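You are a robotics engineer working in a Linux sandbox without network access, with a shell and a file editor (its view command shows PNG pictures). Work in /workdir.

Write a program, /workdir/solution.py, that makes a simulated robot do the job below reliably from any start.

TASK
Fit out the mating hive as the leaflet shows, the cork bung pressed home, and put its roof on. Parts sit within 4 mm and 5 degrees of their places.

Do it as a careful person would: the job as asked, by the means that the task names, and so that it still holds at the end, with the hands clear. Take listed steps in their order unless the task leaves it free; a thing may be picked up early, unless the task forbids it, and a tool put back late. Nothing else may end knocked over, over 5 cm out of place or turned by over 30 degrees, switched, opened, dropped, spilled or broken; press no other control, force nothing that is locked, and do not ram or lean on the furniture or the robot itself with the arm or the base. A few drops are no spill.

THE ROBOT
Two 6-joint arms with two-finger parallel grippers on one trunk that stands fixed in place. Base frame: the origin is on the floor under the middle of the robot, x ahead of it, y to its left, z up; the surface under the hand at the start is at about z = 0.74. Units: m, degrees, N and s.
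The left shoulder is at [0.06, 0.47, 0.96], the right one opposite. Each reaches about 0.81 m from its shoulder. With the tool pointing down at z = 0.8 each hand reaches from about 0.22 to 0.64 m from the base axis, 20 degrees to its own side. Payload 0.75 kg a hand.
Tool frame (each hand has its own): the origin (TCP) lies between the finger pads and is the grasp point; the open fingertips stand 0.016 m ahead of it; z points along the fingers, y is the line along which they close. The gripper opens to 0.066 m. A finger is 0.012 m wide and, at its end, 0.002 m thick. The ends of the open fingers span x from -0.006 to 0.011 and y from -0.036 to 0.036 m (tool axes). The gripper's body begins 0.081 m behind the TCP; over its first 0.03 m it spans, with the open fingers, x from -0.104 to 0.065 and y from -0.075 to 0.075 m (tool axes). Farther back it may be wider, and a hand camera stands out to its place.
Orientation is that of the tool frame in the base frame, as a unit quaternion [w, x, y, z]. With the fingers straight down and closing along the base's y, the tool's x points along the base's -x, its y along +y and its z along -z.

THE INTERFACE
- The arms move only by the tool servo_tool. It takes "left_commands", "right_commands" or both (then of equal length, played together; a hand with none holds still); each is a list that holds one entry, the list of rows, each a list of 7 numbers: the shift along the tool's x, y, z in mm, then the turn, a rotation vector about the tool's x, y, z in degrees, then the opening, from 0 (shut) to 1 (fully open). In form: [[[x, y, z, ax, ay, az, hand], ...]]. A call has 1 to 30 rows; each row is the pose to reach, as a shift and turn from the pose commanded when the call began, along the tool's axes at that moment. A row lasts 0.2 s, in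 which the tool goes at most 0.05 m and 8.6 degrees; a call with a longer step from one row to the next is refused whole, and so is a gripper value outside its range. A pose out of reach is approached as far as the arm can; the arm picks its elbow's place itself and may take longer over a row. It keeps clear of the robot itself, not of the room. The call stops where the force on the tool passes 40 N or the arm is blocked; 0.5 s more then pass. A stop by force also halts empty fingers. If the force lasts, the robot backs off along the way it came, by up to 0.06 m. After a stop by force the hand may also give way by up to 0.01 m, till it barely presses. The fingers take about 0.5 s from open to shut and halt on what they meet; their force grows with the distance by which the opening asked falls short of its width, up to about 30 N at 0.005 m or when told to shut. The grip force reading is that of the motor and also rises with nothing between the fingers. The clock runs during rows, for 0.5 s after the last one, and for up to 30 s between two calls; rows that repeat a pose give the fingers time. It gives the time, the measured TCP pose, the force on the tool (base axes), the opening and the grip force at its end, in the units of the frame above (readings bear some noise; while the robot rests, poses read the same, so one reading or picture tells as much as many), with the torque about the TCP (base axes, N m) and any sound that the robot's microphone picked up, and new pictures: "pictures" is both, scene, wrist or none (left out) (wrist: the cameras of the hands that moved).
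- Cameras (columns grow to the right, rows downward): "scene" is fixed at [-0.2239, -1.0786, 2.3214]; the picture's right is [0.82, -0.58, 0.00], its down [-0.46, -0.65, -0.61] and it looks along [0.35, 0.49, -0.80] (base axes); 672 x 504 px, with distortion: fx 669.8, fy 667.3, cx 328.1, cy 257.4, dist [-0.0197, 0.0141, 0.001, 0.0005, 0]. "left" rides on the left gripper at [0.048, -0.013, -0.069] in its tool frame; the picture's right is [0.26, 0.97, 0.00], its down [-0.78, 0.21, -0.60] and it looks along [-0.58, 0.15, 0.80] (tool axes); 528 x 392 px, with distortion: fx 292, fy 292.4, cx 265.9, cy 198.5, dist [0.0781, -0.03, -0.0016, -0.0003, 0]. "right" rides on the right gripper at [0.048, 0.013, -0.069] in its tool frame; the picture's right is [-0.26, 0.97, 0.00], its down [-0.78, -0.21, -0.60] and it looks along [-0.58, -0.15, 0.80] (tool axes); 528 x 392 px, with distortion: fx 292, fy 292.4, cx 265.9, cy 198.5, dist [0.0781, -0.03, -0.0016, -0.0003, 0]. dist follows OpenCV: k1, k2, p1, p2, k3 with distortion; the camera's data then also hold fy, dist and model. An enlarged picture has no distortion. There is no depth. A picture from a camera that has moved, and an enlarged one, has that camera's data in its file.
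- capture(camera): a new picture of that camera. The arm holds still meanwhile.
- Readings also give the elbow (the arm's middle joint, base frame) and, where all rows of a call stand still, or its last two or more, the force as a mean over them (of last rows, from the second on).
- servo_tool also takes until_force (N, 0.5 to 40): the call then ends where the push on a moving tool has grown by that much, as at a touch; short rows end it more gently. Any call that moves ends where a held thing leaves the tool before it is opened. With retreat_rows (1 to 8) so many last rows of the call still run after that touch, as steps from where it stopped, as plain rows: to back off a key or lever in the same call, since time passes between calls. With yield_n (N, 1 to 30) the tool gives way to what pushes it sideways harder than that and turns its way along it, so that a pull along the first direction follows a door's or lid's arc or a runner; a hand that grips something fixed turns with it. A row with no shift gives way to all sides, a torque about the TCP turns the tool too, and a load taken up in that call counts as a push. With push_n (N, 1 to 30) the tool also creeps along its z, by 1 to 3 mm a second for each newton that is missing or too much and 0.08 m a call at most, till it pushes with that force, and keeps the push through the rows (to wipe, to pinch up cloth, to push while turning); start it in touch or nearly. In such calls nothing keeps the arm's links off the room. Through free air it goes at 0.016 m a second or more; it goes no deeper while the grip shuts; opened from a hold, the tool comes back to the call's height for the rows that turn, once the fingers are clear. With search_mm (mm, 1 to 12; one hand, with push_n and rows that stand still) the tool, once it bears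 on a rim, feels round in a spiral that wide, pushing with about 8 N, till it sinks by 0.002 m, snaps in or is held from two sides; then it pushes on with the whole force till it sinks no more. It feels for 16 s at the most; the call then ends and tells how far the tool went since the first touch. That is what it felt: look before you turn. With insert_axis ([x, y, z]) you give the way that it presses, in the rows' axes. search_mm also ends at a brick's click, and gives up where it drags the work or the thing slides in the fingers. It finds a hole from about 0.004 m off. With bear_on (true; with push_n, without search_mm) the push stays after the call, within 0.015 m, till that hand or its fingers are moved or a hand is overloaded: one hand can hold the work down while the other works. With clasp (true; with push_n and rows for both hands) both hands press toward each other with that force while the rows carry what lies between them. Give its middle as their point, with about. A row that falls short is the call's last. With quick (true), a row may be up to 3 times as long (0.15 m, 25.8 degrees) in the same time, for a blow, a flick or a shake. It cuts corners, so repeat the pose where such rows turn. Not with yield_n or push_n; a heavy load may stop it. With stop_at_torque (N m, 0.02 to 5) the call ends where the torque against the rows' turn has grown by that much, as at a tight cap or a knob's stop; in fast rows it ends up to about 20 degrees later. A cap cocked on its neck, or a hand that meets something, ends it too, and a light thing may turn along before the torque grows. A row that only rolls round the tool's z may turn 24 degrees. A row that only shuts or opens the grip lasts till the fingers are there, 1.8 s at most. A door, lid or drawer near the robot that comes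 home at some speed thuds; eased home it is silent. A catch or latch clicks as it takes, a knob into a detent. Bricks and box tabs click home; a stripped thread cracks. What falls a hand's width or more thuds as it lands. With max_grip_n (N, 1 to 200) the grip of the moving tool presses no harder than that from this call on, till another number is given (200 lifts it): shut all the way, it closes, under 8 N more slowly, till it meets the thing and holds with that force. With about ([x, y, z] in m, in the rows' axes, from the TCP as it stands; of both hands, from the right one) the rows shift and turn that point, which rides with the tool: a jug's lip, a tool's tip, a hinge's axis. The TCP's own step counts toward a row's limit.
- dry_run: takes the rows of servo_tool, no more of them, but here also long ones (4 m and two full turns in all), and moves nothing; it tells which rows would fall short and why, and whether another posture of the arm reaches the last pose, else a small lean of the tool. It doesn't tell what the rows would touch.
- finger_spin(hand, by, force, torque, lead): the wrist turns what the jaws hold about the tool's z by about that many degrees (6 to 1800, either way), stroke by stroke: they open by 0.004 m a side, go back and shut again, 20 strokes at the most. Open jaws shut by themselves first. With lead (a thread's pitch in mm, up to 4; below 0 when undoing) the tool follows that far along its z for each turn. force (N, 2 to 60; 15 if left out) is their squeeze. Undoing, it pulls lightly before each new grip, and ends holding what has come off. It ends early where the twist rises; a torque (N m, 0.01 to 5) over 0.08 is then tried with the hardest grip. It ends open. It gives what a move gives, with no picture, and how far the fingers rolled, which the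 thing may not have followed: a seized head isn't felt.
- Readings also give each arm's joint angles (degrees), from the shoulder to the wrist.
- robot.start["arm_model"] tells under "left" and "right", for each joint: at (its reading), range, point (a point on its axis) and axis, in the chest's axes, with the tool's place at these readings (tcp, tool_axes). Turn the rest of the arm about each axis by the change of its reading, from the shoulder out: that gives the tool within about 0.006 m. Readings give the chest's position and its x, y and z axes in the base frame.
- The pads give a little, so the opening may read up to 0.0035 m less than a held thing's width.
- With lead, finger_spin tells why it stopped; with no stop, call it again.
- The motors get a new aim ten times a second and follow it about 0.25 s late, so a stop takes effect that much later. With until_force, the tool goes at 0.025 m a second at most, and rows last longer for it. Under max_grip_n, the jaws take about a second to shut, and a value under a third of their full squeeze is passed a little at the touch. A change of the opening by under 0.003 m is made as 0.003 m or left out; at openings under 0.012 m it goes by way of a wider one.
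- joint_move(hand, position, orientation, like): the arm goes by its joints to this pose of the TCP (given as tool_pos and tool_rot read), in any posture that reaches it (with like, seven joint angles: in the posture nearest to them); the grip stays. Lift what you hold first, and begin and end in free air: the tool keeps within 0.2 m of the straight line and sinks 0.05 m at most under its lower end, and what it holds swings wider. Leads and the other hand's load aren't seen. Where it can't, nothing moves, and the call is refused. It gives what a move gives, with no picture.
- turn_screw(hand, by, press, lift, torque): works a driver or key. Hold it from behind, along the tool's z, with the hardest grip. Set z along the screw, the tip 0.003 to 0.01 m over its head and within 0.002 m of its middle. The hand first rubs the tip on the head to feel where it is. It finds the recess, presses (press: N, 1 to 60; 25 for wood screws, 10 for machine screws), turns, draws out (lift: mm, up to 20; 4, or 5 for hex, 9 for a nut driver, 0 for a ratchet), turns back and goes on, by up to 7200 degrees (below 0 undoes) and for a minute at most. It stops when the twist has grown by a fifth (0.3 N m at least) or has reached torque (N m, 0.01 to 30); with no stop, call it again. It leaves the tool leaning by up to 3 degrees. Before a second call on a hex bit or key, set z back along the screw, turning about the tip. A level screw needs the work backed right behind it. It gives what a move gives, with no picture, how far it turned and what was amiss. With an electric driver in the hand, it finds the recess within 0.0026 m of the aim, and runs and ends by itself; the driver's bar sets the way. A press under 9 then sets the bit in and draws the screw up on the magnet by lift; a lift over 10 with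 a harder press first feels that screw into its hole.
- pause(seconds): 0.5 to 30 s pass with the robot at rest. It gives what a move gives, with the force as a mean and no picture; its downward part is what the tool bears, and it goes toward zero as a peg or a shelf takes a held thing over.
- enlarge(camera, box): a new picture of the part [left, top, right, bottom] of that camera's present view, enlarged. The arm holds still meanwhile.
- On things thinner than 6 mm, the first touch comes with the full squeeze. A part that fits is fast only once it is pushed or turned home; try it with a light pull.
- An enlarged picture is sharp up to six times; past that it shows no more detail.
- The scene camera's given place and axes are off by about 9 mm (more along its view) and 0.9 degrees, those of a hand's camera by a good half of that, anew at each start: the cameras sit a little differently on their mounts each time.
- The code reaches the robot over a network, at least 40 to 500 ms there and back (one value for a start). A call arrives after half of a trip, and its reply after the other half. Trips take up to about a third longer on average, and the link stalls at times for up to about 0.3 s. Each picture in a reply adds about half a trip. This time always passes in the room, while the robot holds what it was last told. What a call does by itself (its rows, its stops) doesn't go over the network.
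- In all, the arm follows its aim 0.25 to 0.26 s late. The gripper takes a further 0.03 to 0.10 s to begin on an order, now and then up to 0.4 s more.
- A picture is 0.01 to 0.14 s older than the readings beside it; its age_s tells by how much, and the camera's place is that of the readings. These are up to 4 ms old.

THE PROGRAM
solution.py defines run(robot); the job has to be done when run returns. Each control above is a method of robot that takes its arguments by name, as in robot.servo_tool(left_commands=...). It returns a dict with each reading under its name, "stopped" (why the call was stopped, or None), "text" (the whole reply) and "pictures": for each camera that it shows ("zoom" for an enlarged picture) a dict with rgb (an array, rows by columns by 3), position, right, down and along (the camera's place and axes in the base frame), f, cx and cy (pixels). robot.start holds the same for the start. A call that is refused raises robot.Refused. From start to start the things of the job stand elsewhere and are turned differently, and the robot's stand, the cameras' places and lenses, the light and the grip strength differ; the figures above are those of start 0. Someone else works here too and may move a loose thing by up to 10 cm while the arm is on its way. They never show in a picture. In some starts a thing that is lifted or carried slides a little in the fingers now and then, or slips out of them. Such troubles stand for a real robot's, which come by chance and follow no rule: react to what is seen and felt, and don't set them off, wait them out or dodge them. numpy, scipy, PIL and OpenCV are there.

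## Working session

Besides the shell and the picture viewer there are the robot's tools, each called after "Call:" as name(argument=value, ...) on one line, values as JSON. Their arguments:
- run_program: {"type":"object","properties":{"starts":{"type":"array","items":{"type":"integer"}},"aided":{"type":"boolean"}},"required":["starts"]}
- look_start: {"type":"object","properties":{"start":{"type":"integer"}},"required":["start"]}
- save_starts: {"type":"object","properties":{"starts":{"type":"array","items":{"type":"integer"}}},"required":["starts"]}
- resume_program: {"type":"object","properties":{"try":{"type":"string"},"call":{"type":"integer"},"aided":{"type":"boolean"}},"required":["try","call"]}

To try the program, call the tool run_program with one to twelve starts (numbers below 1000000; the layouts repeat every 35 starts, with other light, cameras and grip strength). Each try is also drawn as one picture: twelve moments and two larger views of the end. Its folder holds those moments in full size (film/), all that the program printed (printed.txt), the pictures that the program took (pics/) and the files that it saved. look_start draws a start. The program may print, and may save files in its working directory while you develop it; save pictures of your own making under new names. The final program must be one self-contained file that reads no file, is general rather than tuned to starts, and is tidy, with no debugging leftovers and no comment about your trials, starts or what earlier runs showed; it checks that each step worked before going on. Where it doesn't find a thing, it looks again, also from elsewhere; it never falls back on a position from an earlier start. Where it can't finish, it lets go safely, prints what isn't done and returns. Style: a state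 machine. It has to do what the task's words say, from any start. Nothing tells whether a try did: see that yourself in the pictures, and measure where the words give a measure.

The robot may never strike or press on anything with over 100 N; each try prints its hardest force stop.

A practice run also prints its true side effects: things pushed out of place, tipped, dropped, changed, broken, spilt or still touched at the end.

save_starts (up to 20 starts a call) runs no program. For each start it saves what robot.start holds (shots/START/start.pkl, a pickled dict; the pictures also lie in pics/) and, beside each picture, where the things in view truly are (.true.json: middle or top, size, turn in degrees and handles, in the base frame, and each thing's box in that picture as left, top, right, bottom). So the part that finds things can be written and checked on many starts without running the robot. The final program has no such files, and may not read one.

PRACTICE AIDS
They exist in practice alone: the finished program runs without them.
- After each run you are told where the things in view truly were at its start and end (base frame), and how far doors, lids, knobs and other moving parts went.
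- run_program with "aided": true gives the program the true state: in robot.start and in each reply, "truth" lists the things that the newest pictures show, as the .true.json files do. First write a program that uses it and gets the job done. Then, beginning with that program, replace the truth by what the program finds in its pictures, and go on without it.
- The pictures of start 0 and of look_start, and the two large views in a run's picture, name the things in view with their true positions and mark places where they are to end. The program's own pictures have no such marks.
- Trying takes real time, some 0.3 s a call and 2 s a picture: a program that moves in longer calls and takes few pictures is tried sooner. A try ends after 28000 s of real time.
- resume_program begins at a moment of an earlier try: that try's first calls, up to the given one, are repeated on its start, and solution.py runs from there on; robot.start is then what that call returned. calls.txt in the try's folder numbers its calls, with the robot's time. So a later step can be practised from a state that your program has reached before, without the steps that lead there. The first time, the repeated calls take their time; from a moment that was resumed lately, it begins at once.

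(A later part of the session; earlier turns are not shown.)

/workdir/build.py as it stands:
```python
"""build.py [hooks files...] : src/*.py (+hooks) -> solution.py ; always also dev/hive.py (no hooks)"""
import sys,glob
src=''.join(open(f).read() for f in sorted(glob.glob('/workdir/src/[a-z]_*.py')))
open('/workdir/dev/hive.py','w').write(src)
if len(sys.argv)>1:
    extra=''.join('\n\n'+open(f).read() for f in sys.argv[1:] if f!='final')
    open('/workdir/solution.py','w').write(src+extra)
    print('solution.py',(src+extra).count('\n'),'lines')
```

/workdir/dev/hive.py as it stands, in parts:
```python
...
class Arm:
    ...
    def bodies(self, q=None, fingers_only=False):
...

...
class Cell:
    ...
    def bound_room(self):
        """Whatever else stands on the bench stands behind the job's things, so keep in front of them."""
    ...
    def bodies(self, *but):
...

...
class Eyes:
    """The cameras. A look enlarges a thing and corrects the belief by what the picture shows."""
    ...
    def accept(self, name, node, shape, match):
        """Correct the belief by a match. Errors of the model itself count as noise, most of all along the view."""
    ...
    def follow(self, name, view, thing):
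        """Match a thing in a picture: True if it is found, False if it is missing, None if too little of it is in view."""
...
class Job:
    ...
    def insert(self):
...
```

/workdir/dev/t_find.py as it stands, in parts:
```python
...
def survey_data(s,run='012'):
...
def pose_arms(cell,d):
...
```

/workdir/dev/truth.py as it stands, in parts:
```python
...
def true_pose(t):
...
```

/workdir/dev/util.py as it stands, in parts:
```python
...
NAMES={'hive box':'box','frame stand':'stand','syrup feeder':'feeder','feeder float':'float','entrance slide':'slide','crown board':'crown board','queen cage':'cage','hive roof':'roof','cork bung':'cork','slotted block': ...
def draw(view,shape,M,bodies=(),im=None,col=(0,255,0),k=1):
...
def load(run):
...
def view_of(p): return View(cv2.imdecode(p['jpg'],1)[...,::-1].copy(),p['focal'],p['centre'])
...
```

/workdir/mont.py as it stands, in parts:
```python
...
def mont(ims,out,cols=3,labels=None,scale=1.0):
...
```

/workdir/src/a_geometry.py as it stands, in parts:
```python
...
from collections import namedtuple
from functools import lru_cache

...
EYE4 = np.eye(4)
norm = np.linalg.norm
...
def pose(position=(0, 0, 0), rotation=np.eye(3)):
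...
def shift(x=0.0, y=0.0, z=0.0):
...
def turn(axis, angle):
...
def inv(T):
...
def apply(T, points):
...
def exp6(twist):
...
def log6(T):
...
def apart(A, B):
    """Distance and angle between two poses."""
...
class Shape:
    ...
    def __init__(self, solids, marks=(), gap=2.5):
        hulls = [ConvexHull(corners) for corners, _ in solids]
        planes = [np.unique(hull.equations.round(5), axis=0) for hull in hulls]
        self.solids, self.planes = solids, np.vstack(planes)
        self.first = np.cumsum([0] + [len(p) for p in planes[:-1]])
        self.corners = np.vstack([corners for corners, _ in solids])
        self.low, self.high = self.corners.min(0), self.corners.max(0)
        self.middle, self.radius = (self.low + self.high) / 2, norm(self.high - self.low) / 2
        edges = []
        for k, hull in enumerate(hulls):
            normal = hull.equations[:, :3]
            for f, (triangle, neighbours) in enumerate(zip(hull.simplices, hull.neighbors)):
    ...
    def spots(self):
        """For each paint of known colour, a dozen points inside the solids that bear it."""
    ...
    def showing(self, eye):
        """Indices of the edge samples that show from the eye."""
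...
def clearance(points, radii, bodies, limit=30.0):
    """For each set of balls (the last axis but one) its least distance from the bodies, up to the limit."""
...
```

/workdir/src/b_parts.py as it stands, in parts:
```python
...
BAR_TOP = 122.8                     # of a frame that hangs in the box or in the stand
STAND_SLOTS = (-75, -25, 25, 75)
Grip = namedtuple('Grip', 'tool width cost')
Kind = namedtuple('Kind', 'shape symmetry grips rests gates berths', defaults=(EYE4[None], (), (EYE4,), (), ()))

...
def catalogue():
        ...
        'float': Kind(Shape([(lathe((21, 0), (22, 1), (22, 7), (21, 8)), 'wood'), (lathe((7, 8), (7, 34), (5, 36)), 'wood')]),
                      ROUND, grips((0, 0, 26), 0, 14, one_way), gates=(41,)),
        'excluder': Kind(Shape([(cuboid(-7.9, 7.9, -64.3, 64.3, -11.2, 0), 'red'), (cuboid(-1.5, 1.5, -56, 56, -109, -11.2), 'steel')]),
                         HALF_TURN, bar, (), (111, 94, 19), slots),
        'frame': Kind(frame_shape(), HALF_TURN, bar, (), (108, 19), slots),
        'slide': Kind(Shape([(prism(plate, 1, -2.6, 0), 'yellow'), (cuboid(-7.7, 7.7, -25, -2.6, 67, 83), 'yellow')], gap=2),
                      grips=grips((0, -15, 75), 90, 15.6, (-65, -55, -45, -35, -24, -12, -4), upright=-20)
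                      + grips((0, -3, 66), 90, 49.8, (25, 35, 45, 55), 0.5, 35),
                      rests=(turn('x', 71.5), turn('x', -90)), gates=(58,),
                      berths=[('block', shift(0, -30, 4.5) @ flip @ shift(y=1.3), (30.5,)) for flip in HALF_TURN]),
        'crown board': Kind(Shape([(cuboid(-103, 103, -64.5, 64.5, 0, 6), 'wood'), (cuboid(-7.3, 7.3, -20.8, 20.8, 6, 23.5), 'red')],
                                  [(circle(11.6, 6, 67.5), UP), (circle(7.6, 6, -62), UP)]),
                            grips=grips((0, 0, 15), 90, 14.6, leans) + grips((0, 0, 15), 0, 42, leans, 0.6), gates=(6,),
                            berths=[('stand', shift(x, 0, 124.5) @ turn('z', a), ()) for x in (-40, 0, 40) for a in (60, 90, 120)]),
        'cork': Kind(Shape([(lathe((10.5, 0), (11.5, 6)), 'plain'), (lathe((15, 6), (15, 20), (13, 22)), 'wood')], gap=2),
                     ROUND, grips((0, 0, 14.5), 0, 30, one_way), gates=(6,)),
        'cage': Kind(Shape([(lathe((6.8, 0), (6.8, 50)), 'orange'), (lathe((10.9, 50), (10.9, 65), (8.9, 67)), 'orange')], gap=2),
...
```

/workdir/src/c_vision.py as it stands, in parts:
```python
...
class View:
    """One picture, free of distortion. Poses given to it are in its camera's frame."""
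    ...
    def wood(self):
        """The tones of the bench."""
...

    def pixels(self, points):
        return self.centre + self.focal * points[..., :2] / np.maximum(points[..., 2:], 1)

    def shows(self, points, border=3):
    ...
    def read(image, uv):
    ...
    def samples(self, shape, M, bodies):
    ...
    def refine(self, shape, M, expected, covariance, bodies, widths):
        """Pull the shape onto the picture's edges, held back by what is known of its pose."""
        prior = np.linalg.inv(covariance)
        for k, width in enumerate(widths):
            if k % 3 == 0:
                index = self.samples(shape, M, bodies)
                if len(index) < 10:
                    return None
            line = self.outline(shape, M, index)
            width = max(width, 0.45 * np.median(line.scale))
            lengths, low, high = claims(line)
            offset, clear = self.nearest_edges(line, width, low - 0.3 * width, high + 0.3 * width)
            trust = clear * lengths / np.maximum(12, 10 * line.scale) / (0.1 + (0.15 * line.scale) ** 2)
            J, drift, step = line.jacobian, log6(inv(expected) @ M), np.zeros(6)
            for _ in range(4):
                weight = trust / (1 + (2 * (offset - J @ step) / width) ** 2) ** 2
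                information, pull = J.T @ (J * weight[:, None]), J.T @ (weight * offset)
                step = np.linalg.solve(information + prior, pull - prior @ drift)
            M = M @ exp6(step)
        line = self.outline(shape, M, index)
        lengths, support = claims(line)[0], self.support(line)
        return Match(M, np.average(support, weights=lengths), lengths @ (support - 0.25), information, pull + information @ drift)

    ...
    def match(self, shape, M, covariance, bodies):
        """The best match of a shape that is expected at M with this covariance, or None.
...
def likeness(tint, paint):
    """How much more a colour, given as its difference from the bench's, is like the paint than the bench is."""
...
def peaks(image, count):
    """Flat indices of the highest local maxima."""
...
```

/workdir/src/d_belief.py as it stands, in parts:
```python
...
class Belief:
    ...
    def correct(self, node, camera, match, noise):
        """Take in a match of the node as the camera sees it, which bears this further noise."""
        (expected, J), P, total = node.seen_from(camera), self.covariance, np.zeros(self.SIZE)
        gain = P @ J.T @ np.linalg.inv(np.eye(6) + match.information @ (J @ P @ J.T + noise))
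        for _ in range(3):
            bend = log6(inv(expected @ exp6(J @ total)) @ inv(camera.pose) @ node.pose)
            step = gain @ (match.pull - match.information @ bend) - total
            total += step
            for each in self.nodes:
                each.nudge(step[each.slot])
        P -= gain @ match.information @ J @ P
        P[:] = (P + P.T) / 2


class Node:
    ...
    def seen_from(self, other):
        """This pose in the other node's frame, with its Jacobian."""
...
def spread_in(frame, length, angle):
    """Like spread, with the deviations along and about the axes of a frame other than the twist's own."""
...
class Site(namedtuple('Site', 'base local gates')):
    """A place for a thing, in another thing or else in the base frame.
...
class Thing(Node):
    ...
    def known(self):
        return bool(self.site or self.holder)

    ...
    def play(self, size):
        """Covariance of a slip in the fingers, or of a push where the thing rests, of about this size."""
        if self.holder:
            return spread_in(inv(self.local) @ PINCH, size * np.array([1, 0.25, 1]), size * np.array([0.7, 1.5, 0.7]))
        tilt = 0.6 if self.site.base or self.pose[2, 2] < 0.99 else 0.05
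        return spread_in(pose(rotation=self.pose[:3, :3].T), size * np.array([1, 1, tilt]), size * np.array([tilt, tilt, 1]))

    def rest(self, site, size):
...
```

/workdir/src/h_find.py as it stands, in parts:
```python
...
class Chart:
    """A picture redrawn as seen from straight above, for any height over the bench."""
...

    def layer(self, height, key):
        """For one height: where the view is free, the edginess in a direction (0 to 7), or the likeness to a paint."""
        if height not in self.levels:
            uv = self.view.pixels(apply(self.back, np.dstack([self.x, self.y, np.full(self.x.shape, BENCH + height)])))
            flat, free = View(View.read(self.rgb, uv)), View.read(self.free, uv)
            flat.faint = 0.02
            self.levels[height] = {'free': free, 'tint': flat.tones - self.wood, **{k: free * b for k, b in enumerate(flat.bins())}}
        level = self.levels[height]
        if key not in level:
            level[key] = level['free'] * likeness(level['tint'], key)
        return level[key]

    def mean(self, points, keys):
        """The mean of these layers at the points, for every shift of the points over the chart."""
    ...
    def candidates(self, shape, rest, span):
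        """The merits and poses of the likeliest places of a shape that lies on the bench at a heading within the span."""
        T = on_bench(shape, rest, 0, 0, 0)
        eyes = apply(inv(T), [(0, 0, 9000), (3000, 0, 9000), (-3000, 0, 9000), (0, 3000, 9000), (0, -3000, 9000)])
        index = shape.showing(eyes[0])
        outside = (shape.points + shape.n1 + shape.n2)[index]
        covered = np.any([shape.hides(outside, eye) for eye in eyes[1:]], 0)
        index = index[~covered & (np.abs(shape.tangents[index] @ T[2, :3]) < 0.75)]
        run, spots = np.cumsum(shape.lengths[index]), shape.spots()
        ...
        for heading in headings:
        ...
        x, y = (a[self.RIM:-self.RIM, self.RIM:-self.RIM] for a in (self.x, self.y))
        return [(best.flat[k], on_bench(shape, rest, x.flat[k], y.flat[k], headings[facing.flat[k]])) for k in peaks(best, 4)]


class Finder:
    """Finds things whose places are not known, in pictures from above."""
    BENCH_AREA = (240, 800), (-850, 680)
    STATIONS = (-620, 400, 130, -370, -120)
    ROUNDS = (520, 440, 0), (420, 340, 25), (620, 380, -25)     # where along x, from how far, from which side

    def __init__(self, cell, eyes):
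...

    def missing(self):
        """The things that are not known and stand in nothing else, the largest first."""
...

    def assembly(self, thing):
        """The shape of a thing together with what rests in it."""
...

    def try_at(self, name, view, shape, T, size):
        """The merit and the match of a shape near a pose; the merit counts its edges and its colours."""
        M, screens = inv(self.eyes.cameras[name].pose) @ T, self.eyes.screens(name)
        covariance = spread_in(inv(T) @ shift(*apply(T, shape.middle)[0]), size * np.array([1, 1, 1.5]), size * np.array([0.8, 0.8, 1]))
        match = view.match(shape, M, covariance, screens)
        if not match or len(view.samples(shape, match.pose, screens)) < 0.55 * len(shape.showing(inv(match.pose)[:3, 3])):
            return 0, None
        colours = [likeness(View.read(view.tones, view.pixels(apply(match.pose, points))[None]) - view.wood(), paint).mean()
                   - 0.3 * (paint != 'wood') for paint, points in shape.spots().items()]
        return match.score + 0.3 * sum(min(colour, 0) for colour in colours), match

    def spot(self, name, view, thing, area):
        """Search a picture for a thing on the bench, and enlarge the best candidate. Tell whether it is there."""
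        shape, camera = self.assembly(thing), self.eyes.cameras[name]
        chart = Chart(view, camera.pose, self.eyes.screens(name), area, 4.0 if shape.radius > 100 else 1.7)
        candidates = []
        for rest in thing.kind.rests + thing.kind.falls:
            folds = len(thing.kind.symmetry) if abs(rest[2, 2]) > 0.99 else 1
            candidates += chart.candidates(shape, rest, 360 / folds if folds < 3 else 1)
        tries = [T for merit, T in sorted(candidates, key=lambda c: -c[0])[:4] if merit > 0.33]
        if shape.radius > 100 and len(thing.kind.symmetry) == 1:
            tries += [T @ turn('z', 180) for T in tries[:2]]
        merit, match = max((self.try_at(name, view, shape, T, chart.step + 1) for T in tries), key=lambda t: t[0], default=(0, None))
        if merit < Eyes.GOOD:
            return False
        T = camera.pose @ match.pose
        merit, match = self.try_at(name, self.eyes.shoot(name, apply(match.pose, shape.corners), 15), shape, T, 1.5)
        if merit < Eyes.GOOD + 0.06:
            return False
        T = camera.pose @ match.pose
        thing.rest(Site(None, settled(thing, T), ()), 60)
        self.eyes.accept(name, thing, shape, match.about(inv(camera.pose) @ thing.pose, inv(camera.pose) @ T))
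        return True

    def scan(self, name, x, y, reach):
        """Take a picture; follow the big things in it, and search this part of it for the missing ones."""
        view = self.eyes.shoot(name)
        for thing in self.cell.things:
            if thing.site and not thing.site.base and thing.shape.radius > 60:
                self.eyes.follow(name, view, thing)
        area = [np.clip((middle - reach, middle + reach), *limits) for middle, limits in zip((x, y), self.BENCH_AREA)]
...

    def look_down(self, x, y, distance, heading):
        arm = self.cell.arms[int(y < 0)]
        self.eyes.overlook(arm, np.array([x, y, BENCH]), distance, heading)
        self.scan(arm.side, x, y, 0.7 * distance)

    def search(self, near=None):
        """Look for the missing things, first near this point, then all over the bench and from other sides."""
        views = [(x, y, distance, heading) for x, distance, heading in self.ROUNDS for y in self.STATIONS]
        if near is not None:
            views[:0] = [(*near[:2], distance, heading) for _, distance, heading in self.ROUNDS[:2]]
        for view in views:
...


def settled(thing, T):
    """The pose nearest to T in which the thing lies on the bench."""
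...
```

```bash
cd /workdir && cat > /tmp/e.py <<'EOF'
def sub(f,*pairs):
    s=open('/workdir/src/'+f).read()
    for a,b in zip(pairs[::2],pairs[1::2]):
        assert s.count(a)==1,(f,a,s.count(a)); s=s.replace(a,b)
    open('/workdir/src/'+f,'w').write(s)
EOF
cp /tmp/e.py /workdir/dev/ed.py; cat > /tmp/e.py <<'EOF'
import sys; sys.path.insert(0,'/workdir/dev'); from ed import sub
sub('a_geometry.py','from functools import','from contextlib import suppress\nfrom functools import','self.solids, self.planes = solids, np.vstack(planes)','self.solids, self.marks, self.planes = solids, marks, np.vstack(planes)')
sub('c_vision.py','information, pull + information @ drift)','information, pull - information @ step)')
sub('d_belief.py','''        (expected, J), P, total = node.seen_from(camera), self.covariance, np.zeros(self.SIZE)''','''        J, P, total = node.seen_from(camera)[1], self.covariance, np.zeros(self.SIZE)''',
'''            bend = log6(inv(expected @ exp6(J @ total)) @ inv(camera.pose) @ node.pose)
            step = gain @ (match.pull - match.information @ bend) - total''','''            off = log6(inv(camera.pose @ match.pose) @ node.pose) - J @ total
            step = gain @ (match.pull - match.information @ off) - total''',
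'''        return bool(self.site or self.holder)''','''        return bool(self.holder or self.site and (not self.site.base or self.site.base.known))''',
'''size * np.array([1, 0.25, 1]), size * np.array([0.7, 1.5, 0.7]))
        tilt = 0.6 if self.site.base or self.pose[2, 2] < 0.99 else 0.05
        return spread_in(pose(rotation=self.pose[:3, :3].T), size * np.array([1, 1, tilt]), size * np.array([tilt, tilt, 1]))''',
'''size * np.array([1, 0.2, 1]), size * np.array([0.4, 1.5, 0.4]))
        lift = min(size, 5) * (0.6 if self.site.base or self.pose[2, 2] < 0.99 else 0.05)
        return spread_in(pose(rotation=self.pose[:3, :3].T), (size, size, lift), (lift, lift, size))''')
sub('h_find.py','match.about(inv(camera.pose) @ thing.pose, inv(camera.pose) @ T))','match)')
sub('b_parts.py',"'shape symmetry grips rests gates berths', defaults=(EYE4[None], (), (EYE4,), (), ()))","'shape symmetry grips rests gates berths falls', defaults=(EYE4[None], (), (EYE4,), (), (), ()))",
"rests=(turn('x', 71.5), turn('x', -90)), gates=(58,),","rests=(turn('x', 71.5), turn('x', -90)), falls=(turn('x', 41),), gates=(58,),")
EOF
python3 /tmp/e.py; python3 build.py; cat > dev/t_find2.py <<'EOF'
from t_find import *
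for s in map(int,sys.argv[1:]):
    cell,D,truth=survey_data(s); eyes=Eyes(cell); F=Finder(cell,eyes); t0=time.time(); cur={}; notes=[]
    for th,x in zip(cell.parts[3:7],STAND_SLOTS[::-1]): th.rest(Site(cell.stand,shift(x,0,BAR_TOP),(111,13)),.5)
    def shoot(name,points=None,margin=0):
        if points is not None:
            for d in cur['tiles']:
                v=view_of(d)
                if v.shows(points).all(): return v
        return view_of(cur['full'])
    eyes.shoot=shoot; _try=F.try_at
    def try_at(name,view,shape,T,size):
        r=_try(name,view,shape,T,size)
        if r[1] is not None:
            n=cur['thing'].name; p=apply(eyes.cameras[name].pose@r[1].pose,shape.middle)[0]
            e=min([norm((apply(true_pose(t),shape.middle)[0]-p)[:2]) for t in truth if NAMES[t['name']]==n]+[999])
            if e>30 and r[0]>.4 or size<2 and r[0]<.52: notes.append('%s%s %.2f/%.2f%s'%(n[:5],'Z'*(size<2),r[0],r[1].score,' FALSE' if e>30 else ''))
        return r
    F.try_at=try_at; _spot=F.spot
    def spot(name,view,thing,area): cur['thing']=thing; return _spot(name,view,thing,area)
    F.spot=spot
    for k in (0,6,3,9,12):
        d=D[k]; cur.update(full=d,tiles=D[k+1:k+3]); pose_arms(cell,d); F.scan(d['camera'],500,d['tag'][1],300)
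    res=[]
    for th in cell.things:
        if th.name in('frame','excluder'): continue
        if not th.known: res.append(th.name+' MISSING'); continue
        tt=[true_pose(t) for t in truth if NAMES[t['name']]==th.name]; m=lambda T:apply(T,th.shape.middle)[0]
        T=min(tt,key=lambda T:norm(m(T)-m(th.pose))); a=min(apart(T@S,th.pose)[1] for S in th.kind.symmetry)
        if norm(m(T)-m(th.pose))>12 or a>9: res.append('%s %s %.0fdeg'%(th.name,(m(th.pose)-m(T)).round(),a))
    print(s,'%.0fs'%(time.time()-t0),res,'\n     ',', '.join(notes),flush=True)
EOF
cd dev; (python3 t_find2.py 35 36 38 40 41 42 > /tmp/o1 2>&1 & python3 t_find2.py 44 45 48 49 52 54 > /tmp/o2 2>&1; wait); cat /tmp/o1 /tmp/o2
```

```text
35 50s ['cage [4. 3. 3.] 170deg'] 
      block 0.47/0.49 FALSE, cage 0.40/0.49 FALSE, cage 0.47/0.47 FALSE, cageZ 0.44/0.44 FALSE, cage 0.41/0.41 FALSE, corkZ 0.49/0.50
36 58s [] 
      slide 0.43/0.54 FALSE, slideZ 0.43/0.54 FALSE, slide 0.44/0.49 FALSE, slideZ 0.44/0.49 FALSE, slide 0.41/0.52 FALSE, slide 0.41/0.52 FALSE, corkZ 0.48/0.48, feede 0.42/0.42 FALSE
38 62s ['cage [  -4. -690.  -23.] 85deg'] 
      roof 0.45/0.62 FALSE, slide 0.54/0.64 FALSE, cage 0.51/0.60 FALSE, cageZ 0.51/0.60 FALSE
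40 88s [] 
      block 0.47/0.48 FALSE, cage 0.44/0.44 FALSE, cageZ 0.44/0.44 FALSE, feede 0.45/0.45 FALSE, corkZ 0.49/0.51
41 71s [] 
      block 0.45/0.46 FALSE, feede 0.42/0.43 FALSE, slide 0.42/0.53 FALSE, slide 0.42/0.53 FALSE
42 61s ['box MISSING', 'cage [ 2. -4. -0.] 168deg'] 
      block 0.43/0.47 FALSE
44 39s [] 
      block 0.41/0.49 FALSE, block 0.42/0.51 FALSE
45 56s ['cage MISSING'] 
      cage 0.41/0.50 FALSE, standZ 0.47/0.61, cage 0.46/0.47 FALSE, cage 0.41/0.49 FALSE, cageZ 0.46/0.47 FALSE, corkZ 0.44/0.45, corkZ 0.46/0.46
48 79s ['box MISSING', 'block [ -7. -12.   1.] 1deg', 'float [ -4. -14.   0.] 4deg', 'float [ -6. -12.  -0.] 2deg', 'slide [-8. -9. -2.] 1deg', 'cage MISSING', 'roof [ -7. -15.  -0.] 1deg'] 
      roof 0.46/0.59 FALSE, cage 0.47/0.55 FALSE, cageZ 0.47/0.55 FALSE, stand 0.50/0.59 FALSE, standZ 0.53/0.61 FALSE, cage 0.43/0.44 FALSE, cageZ 0.43/0.44 FALSE, slide 0.62/0.72 FALSE, slideZ 0.69/0.77 FALSE, cageZ 0.45/0.48
49 63s [] 
      feede 0.49/0.49 FALSE, slide 0.45/0.45 FALSE
52 72s ['block MISSING', 'slide [ 324. -364.  -11.] 22deg', 'cage [12.  1.  0.] 1deg'] 
      slide 0.51/0.62 FALSE, slideZ 0.52/0.62 FALSE, cage 0.44/0.44 FALSE, cageZ 0.46/0.46 FALSE, cork 0.44/0.55 FALSE, corkZ 0.45/0.55 FALSE, roof 0.45/0.52 FALSE, roofZ 0.45/0.52 FALSE, stand 0.42/0.51 FALSE, stand 0.58/0.62 FALSE, roof 0.70/0.70 FALSE, roofZ 0.70/0.70 FALSE, block 0.45/0.46 FALSE, blockZ 0.42/0.44 FALSE, feede 0.41/0.41 FALSE
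54 73s ['stand [10.  8.  0.] 1deg', 'cork [12.  7. -0.] 2deg'] 
      cage 0.53/0.61 FALSE, cageZ 0.46/0.54 FALSE, block 0.41/0.44 FALSE
```

```bash
cd /workdir/dev && python3 - <<'EOF'
s=open('t_find2.py').read()
s=s.replace("            if e>30 and r[0]>.4","""            col={k:round(float(likeness(View.read(view.tones,view.pixels(apply(r[1].pose,v))[None])-view.wood(),k).mean()),2) for k,v in shape.spots().items()}
            if size<2 or e>30 and r[0]>.45:
                im=draw(view,shape,r[1].pose,k=2); u,v=view.pixels(apply(r[1].pose,shape.middle))[0]*2; w=max(2.6*shape.radius*view.focal/apply(r[1].pose,shape.middle)[0,2],60)
                REC.append((s,n,size<2,e,r[1].score,col,cv2.resize(cv2.getRectSubPix(im,(int(2*w),int(2*w)),(u,v)),(200,200),interpolation=cv2.INTER_AREA)))
            if e>30 and r[0]>.4""").replace("for s in map","REC=[]\nfor s in map")+"pickle.dump(REC,open('/tmp/rec%s.pkl'%sys.argv[1],'wb'))\n"
open('t_find2.py','w').write(s)
EOF
(python3 t_find2.py 35 36 38 40 41 42 > /tmp/o1 2>&1 & python3 t_find2.py 44 45 48 49 52 54 > /tmp/o2 2>&1; wait); cat > t_find3.py <<'EOF'
from util import *
R=[r for k in sys.argv[1:] for r in pickle.load(open('/tmp/rec%s.pkl'%k,'rb'))]
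for n in sorted({r[1] for r in R}):
    t=[r for r in R if r[1]==n and r[3]<=30 and r[2]]
    if t: print(n,len(t),'score',np.percentile([r[4] for r in t],[0,20,50]),{k:np.percentile([r[5][k] for r in t],[0,20,50]) for k in t[0][5]})
F=[r for r in R if r[3]>30][:40]
if F: mont([r[6] for r in F],'/workdir/pics/a.png',8,['%d %s%s %.2f %s'%(r[0],r[1][:2],'Z'*r[2],r[4],' '.join('%.1f'%v for v in r[5].values())) for r in F])
EOF
python3 t_find3.py 35 44
```

```text
block 11 score [0.69 0.73 0.76] {'wood': array([-0.24, -0.16, -0.11])}
box 10 score [0.59 0.59 0.6 ] {'wood': array([-0.21, -0.18, -0.15]), 'green': array([0.13, 0.19, 0.24])}
cage 10 score [0.48 0.56 0.58] {'orange': array([0.2 , 0.57, 0.62])}
cork 14 score [0.45 0.49 0.54] {'wood': array([-0.09, -0.03, -0.01])}
crown board 12 score [0.68 0.71 0.73] {'wood': array([-0.13, -0.03,  0.01]), 'red': array([-0.04,  0.53,  0.56])}
feeder 12 score [0.52 0.57 0.61] {'white': array([0.3 , 0.38, 0.43])}
float 24 score [0.55 0.57 0.61] {'wood': array([-0.17, -0.11, -0.08])}
roof 11 score [0.66 0.69 0.73] {'zinc': array([0.74, 0.78, 0.79]), 'red': array([0.1 , 0.24, 0.39])}
slide 10 score [0.61 0.69 0.73] {'yellow': array([0.09, 0.6 , 0.73])}
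stand 12 score [0.58 0.62 0.65] {'wood': array([-0.2 , -0.15, -0.13]), 'red': array([-0.08,  0.26,  0.51])}
```

View /workdir/pics/a.png

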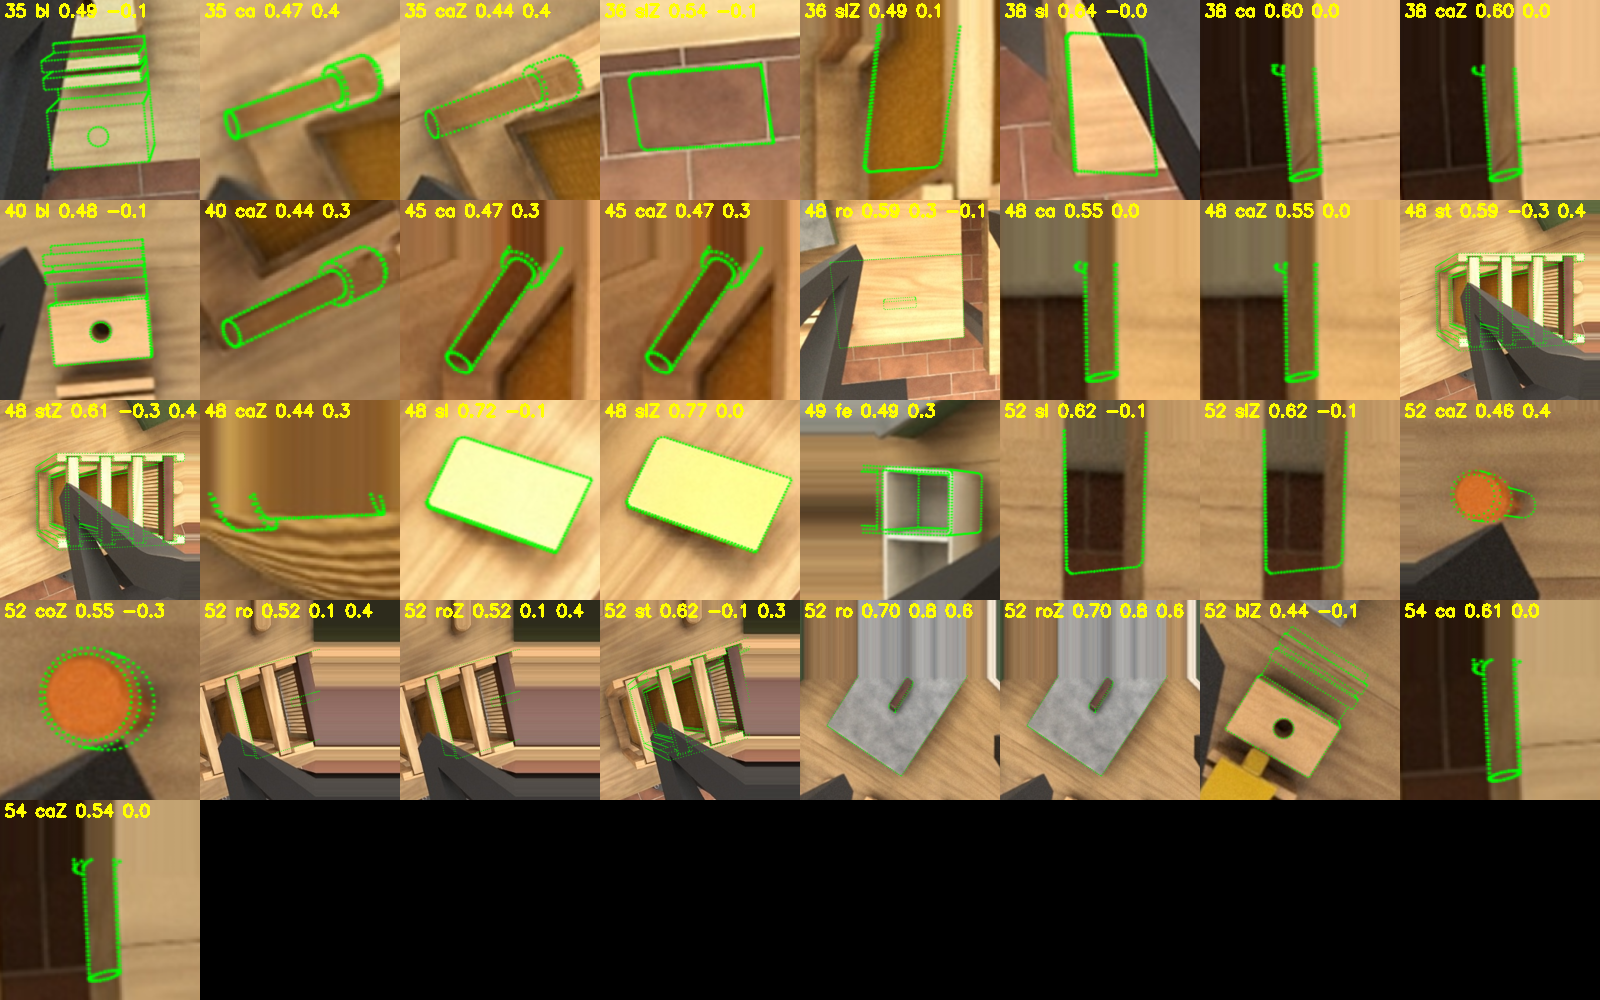

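```bash
cd /workdir && python3 - <<'EOF'
s=open('/workdir/src/h_find.py').read()
a=s.index("    def try_at("); b=s.index("    def look_down(")
s=s[:a]+'''    def try_at(self, name, view, shape, T, size):
        """The match of a shape near a pose, if it is well in view and of the right colour; and first its merit."""
        M, screens = inv(self.eyes.cameras[name].pose) @ T, self.eyes.screens(name)
        covariance = spread_in(inv(T) @ shift(*apply(T, shape.middle)[0]), size * np.array([1, 1, 1.5]), size * np.array([0.8, 0.8, 1]))
        match = view.match(shape, M, covariance, screens)
        if match:
            share = len(view.samples(shape, match.pose, screens)) / len(shape.showing(inv(match.pose)[:3, 3]))
            colours = [view.painted(apply(match.pose, points), paint) for paint, points in shape.spots().items()]
            if share > (0.55 if shape.radius > 100 else 0.75) and max(colours) > 0.1:
                return match.score + 0.2 * sum(colours), match
        return 0, None

    def spot(self, name, chart, thing, lenience):
        """Search a chart for a thing, and enlarge the best candidate. Tell whether the thing is there."""
        shape, camera, needed = self.assembly(thing), self.eyes.cameras[name], self.SURE.get(thing.name, 0.5) - lenience
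        candidates = []
        for rest in thing.kind.rests + thing.kind.falls:
            folds = len(thing.kind.symmetry) if abs(rest[2, 2]) > 0.99 else 1
            candidates += chart.candidates(shape, rest, 360 / folds if folds < 3 else 1)
        tries = [chart.moved(camera.pose) @ T for merit, T in sorted(candidates, key=lambda c: -c[0]) if merit > 0.33]
        tries = [T for T in tries if clearance(apply(T, shape.middle), 0.0, self.cell.bodies()) > 3][:4]
        if thing.shape.radius > 70 and len(thing.kind.symmetry) == 1:
            tries += [T @ turn('z', 180) for T in tries[:2]]
        _, match = max((self.try_at(name, chart.view, shape, T, chart.step + 1) for T in tries), key=lambda t: t[0], default=(0, None))
        if match and match.score > needed - 0.08:
            view = self.eyes.shoot(name, apply(match.pose, shape.corners), 15)
            _, match = self.try_at(name, view, shape, camera.pose @ match.pose, 1.5)
            if match and match.score > needed:
                thing.rest(Site(None, settled(thing, camera.pose @ match.pose), ()), 60)
                self.eyes.accept(name, thing, shape, match)
                return True
        return False

    def scan(self, name, x, y, reach, lenience):
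        """Take a picture; follow the big things in it, and search this part of it for the missing ones."""
        view, charts, absent = self.eyes.shoot(name), {}, set()
        for thing in self.cell.things:
            if thing.site and not thing.site.base and thing.shape.radius > 60:
                self.eyes.follow(name, view, thing)
        area = [np.clip((middle - reach, middle + reach), *limits) for middle, limits in zip((x, y), self.BENCH_AREA)]
        for thing in self.missing():
            step = 4.0 if thing.shape.radius > 100 else 1.8
            if step not in charts:
                charts[step] = Chart(view, self.eyes.cameras[name].pose, self.eyes.screens(name), area, step)
            if thing.name not in absent and not self.spot(name, charts[step], thing, lenience):
                absent.add(thing.name)
        self.cell.bound_room()

'''+s[b:]
s=s.replace('''    def look_down(self, x, y, distance, heading):''','''    def look_down(self, x, y, distance, heading, lenience):''').replace("0.7 * distance)","0.7 * distance, lenience)")
s=s.replace('''    ROUNDS = (520, 440, 0), (420, 340, 25), (620, 380, -25)     # where along x, from how far, from which side
''','''    ROUNDS = (520, 440, 0, 0), (400, 340, 25, 0.02), (620, 380, -25, 0.05)     # x, distance, heading, lenience
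    SURE = {'box': 0.53, 'stand': 0.53, 'roof': 0.6, 'crown board': 0.58, 'block': 0.58, 'slide': 0.58, 'cork': 0.46}
''')
s=s.replace("[(x, y, distance, heading) for x, distance, heading in self.ROUNDS for y in self.STATIONS]","[(x, y, *rest) for x, *rest in self.ROUNDS for y in self.STATIONS]")
s=s.replace("[(*near[:2], distance, heading) for _, distance, heading in self.ROUNDS[:2]]","[(*near[:2], *rest) for _, *rest in self.ROUNDS[:2]]")
s=s.replace('''    def layer(self''','''    def moved(self, camera):
        """What takes a pose in the chart to where it is, now that the camera is believed to be here."""
        return camera @ self.back

    def layer(self''')
s=s.replace("for k in peaks(best, 4)]","for k in peaks(best, 6)]")
open('/workdir/src/h_find.py','w').write(s)
import sys; sys.path.insert(0,'/workdir/dev'); from ed import sub
sub('c_vision.py','''    def pixels(self, points):''','''    def painted(self, points, paint):
        """How well the picture bears out a paint at these points; above 0.1 it does. Glare tells nothing against it."""
        uv = self.pixels(points)[None]
        like = likeness(self.read(self.tones, uv) - self.wood(), paint) + 0.27 * (paint == 'wood')
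        return np.maximum(like, np.where(self.read(self.rgb, uv).max(2) > 248, 0.25, -1)).mean()

    def pixels(self, points):''')
s=open('/workdir/dev/t_find2.py').read()
s=s.replace("def spot(name,view,thing,area): cur['thing']=thing; return _spot(name,view,thing,area)","def spot(name,view,thing,area): cur['thing']=thing; return _spot(name,view,thing,area)").replace("d['tag'][1],300)","d['tag'][1],300,0)")
s=s.replace("if e>30 and r[0]>.4 or size<2 and r[0]<.52","if e>45 and r[1].score>F.SURE.get(n,.5)-.06 or e<45 and size<2 and r[1].score<F.SURE.get(n,.5)+.02").replace("' FALSE' if e>30","' FALSE' if e>45")
s=s.replace("a=min(apart(T@S,th.pose)[1] for S in th.kind.symmetry)","a=min(apart(T@S,th.pose)[1] for S in th.kind.symmetry); a=a*(th.name!='cage' or a<160)")
open('/workdir/dev/t_find2.py','w').write(s)
EOF
python3 build.py; cd dev; (python3 t_find2.py 35 36 38 40 41 42 > /tmp/o1 2>&1 & python3 t_find2.py 44 45 48 49 52 54 > /tmp/o2 2>&1; wait); cat /tmp/o1 /tmp/o2 | grep -v '^ *$'
```

```text
35 56s ['slide MISSING'] 
      cage 0.55/0.46 FALSE, cageZ 0.52/0.44 FALSE, cork 0.45/0.41 FALSE
36 50s [] 
      stand 0.55/0.52 FALSE, stand 0.55/0.51 FALSE
38 48s [] 
      roof 0.65/0.62 FALSE, stand 0.57/0.59 FALSE, stand 0.50/0.50 FALSE
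40 44s [] 
      cageZ 0.51/0.44 FALSE, stand 0.53/0.49 FALSE, stand 0.49/0.48 FALSE, feedeZ 0.50/0.46, cork 0.48/0.44 FALSE, corkZ 0.45/0.41 FALSE
41 38s [] 
      stand 0.51/0.49 FALSE, stand 0.49/0.48 FALSE
42 38s ['box MISSING'] 
44 37s [] 
45 41s ['cage MISSING'] 
      corkZ 0.50/0.45, corkZ 0.51/0.46
48 48s ['box MISSING', 'block [ -7. -11.   1.] 1deg', 'feeder [ -5. -11.   0.] 1deg', 'float [ -4. -13.   0.] 4deg', 'float [ -6. -11.   0.] 2deg', 'slide [-10.  -9.  -2.] 1deg', 'cage MISSING', 'roof [ -6. -14.  -0.] 1deg'] 
      roof 0.70/0.59 FALSE, cageZ 0.57/0.49
49 48s [] 
      feede 0.51/0.45 FALSE
52 48s ['block MISSING', 'feeder MISSING', 'slide MISSING'] 
      cageZ 0.56/0.47, stand 0.56/0.51 FALSE, stand 0.71/0.62 FALSE, stand 0.50/0.49 FALSE, slide 0.71/0.69 FALSE, slide 0.58/0.56 FALSE, slideZ 0.58/0.56 FALSE
54 47s ['stand [10.  8.  0.] 1deg', 'cork [12.  7. -0.] 2deg'] 
```

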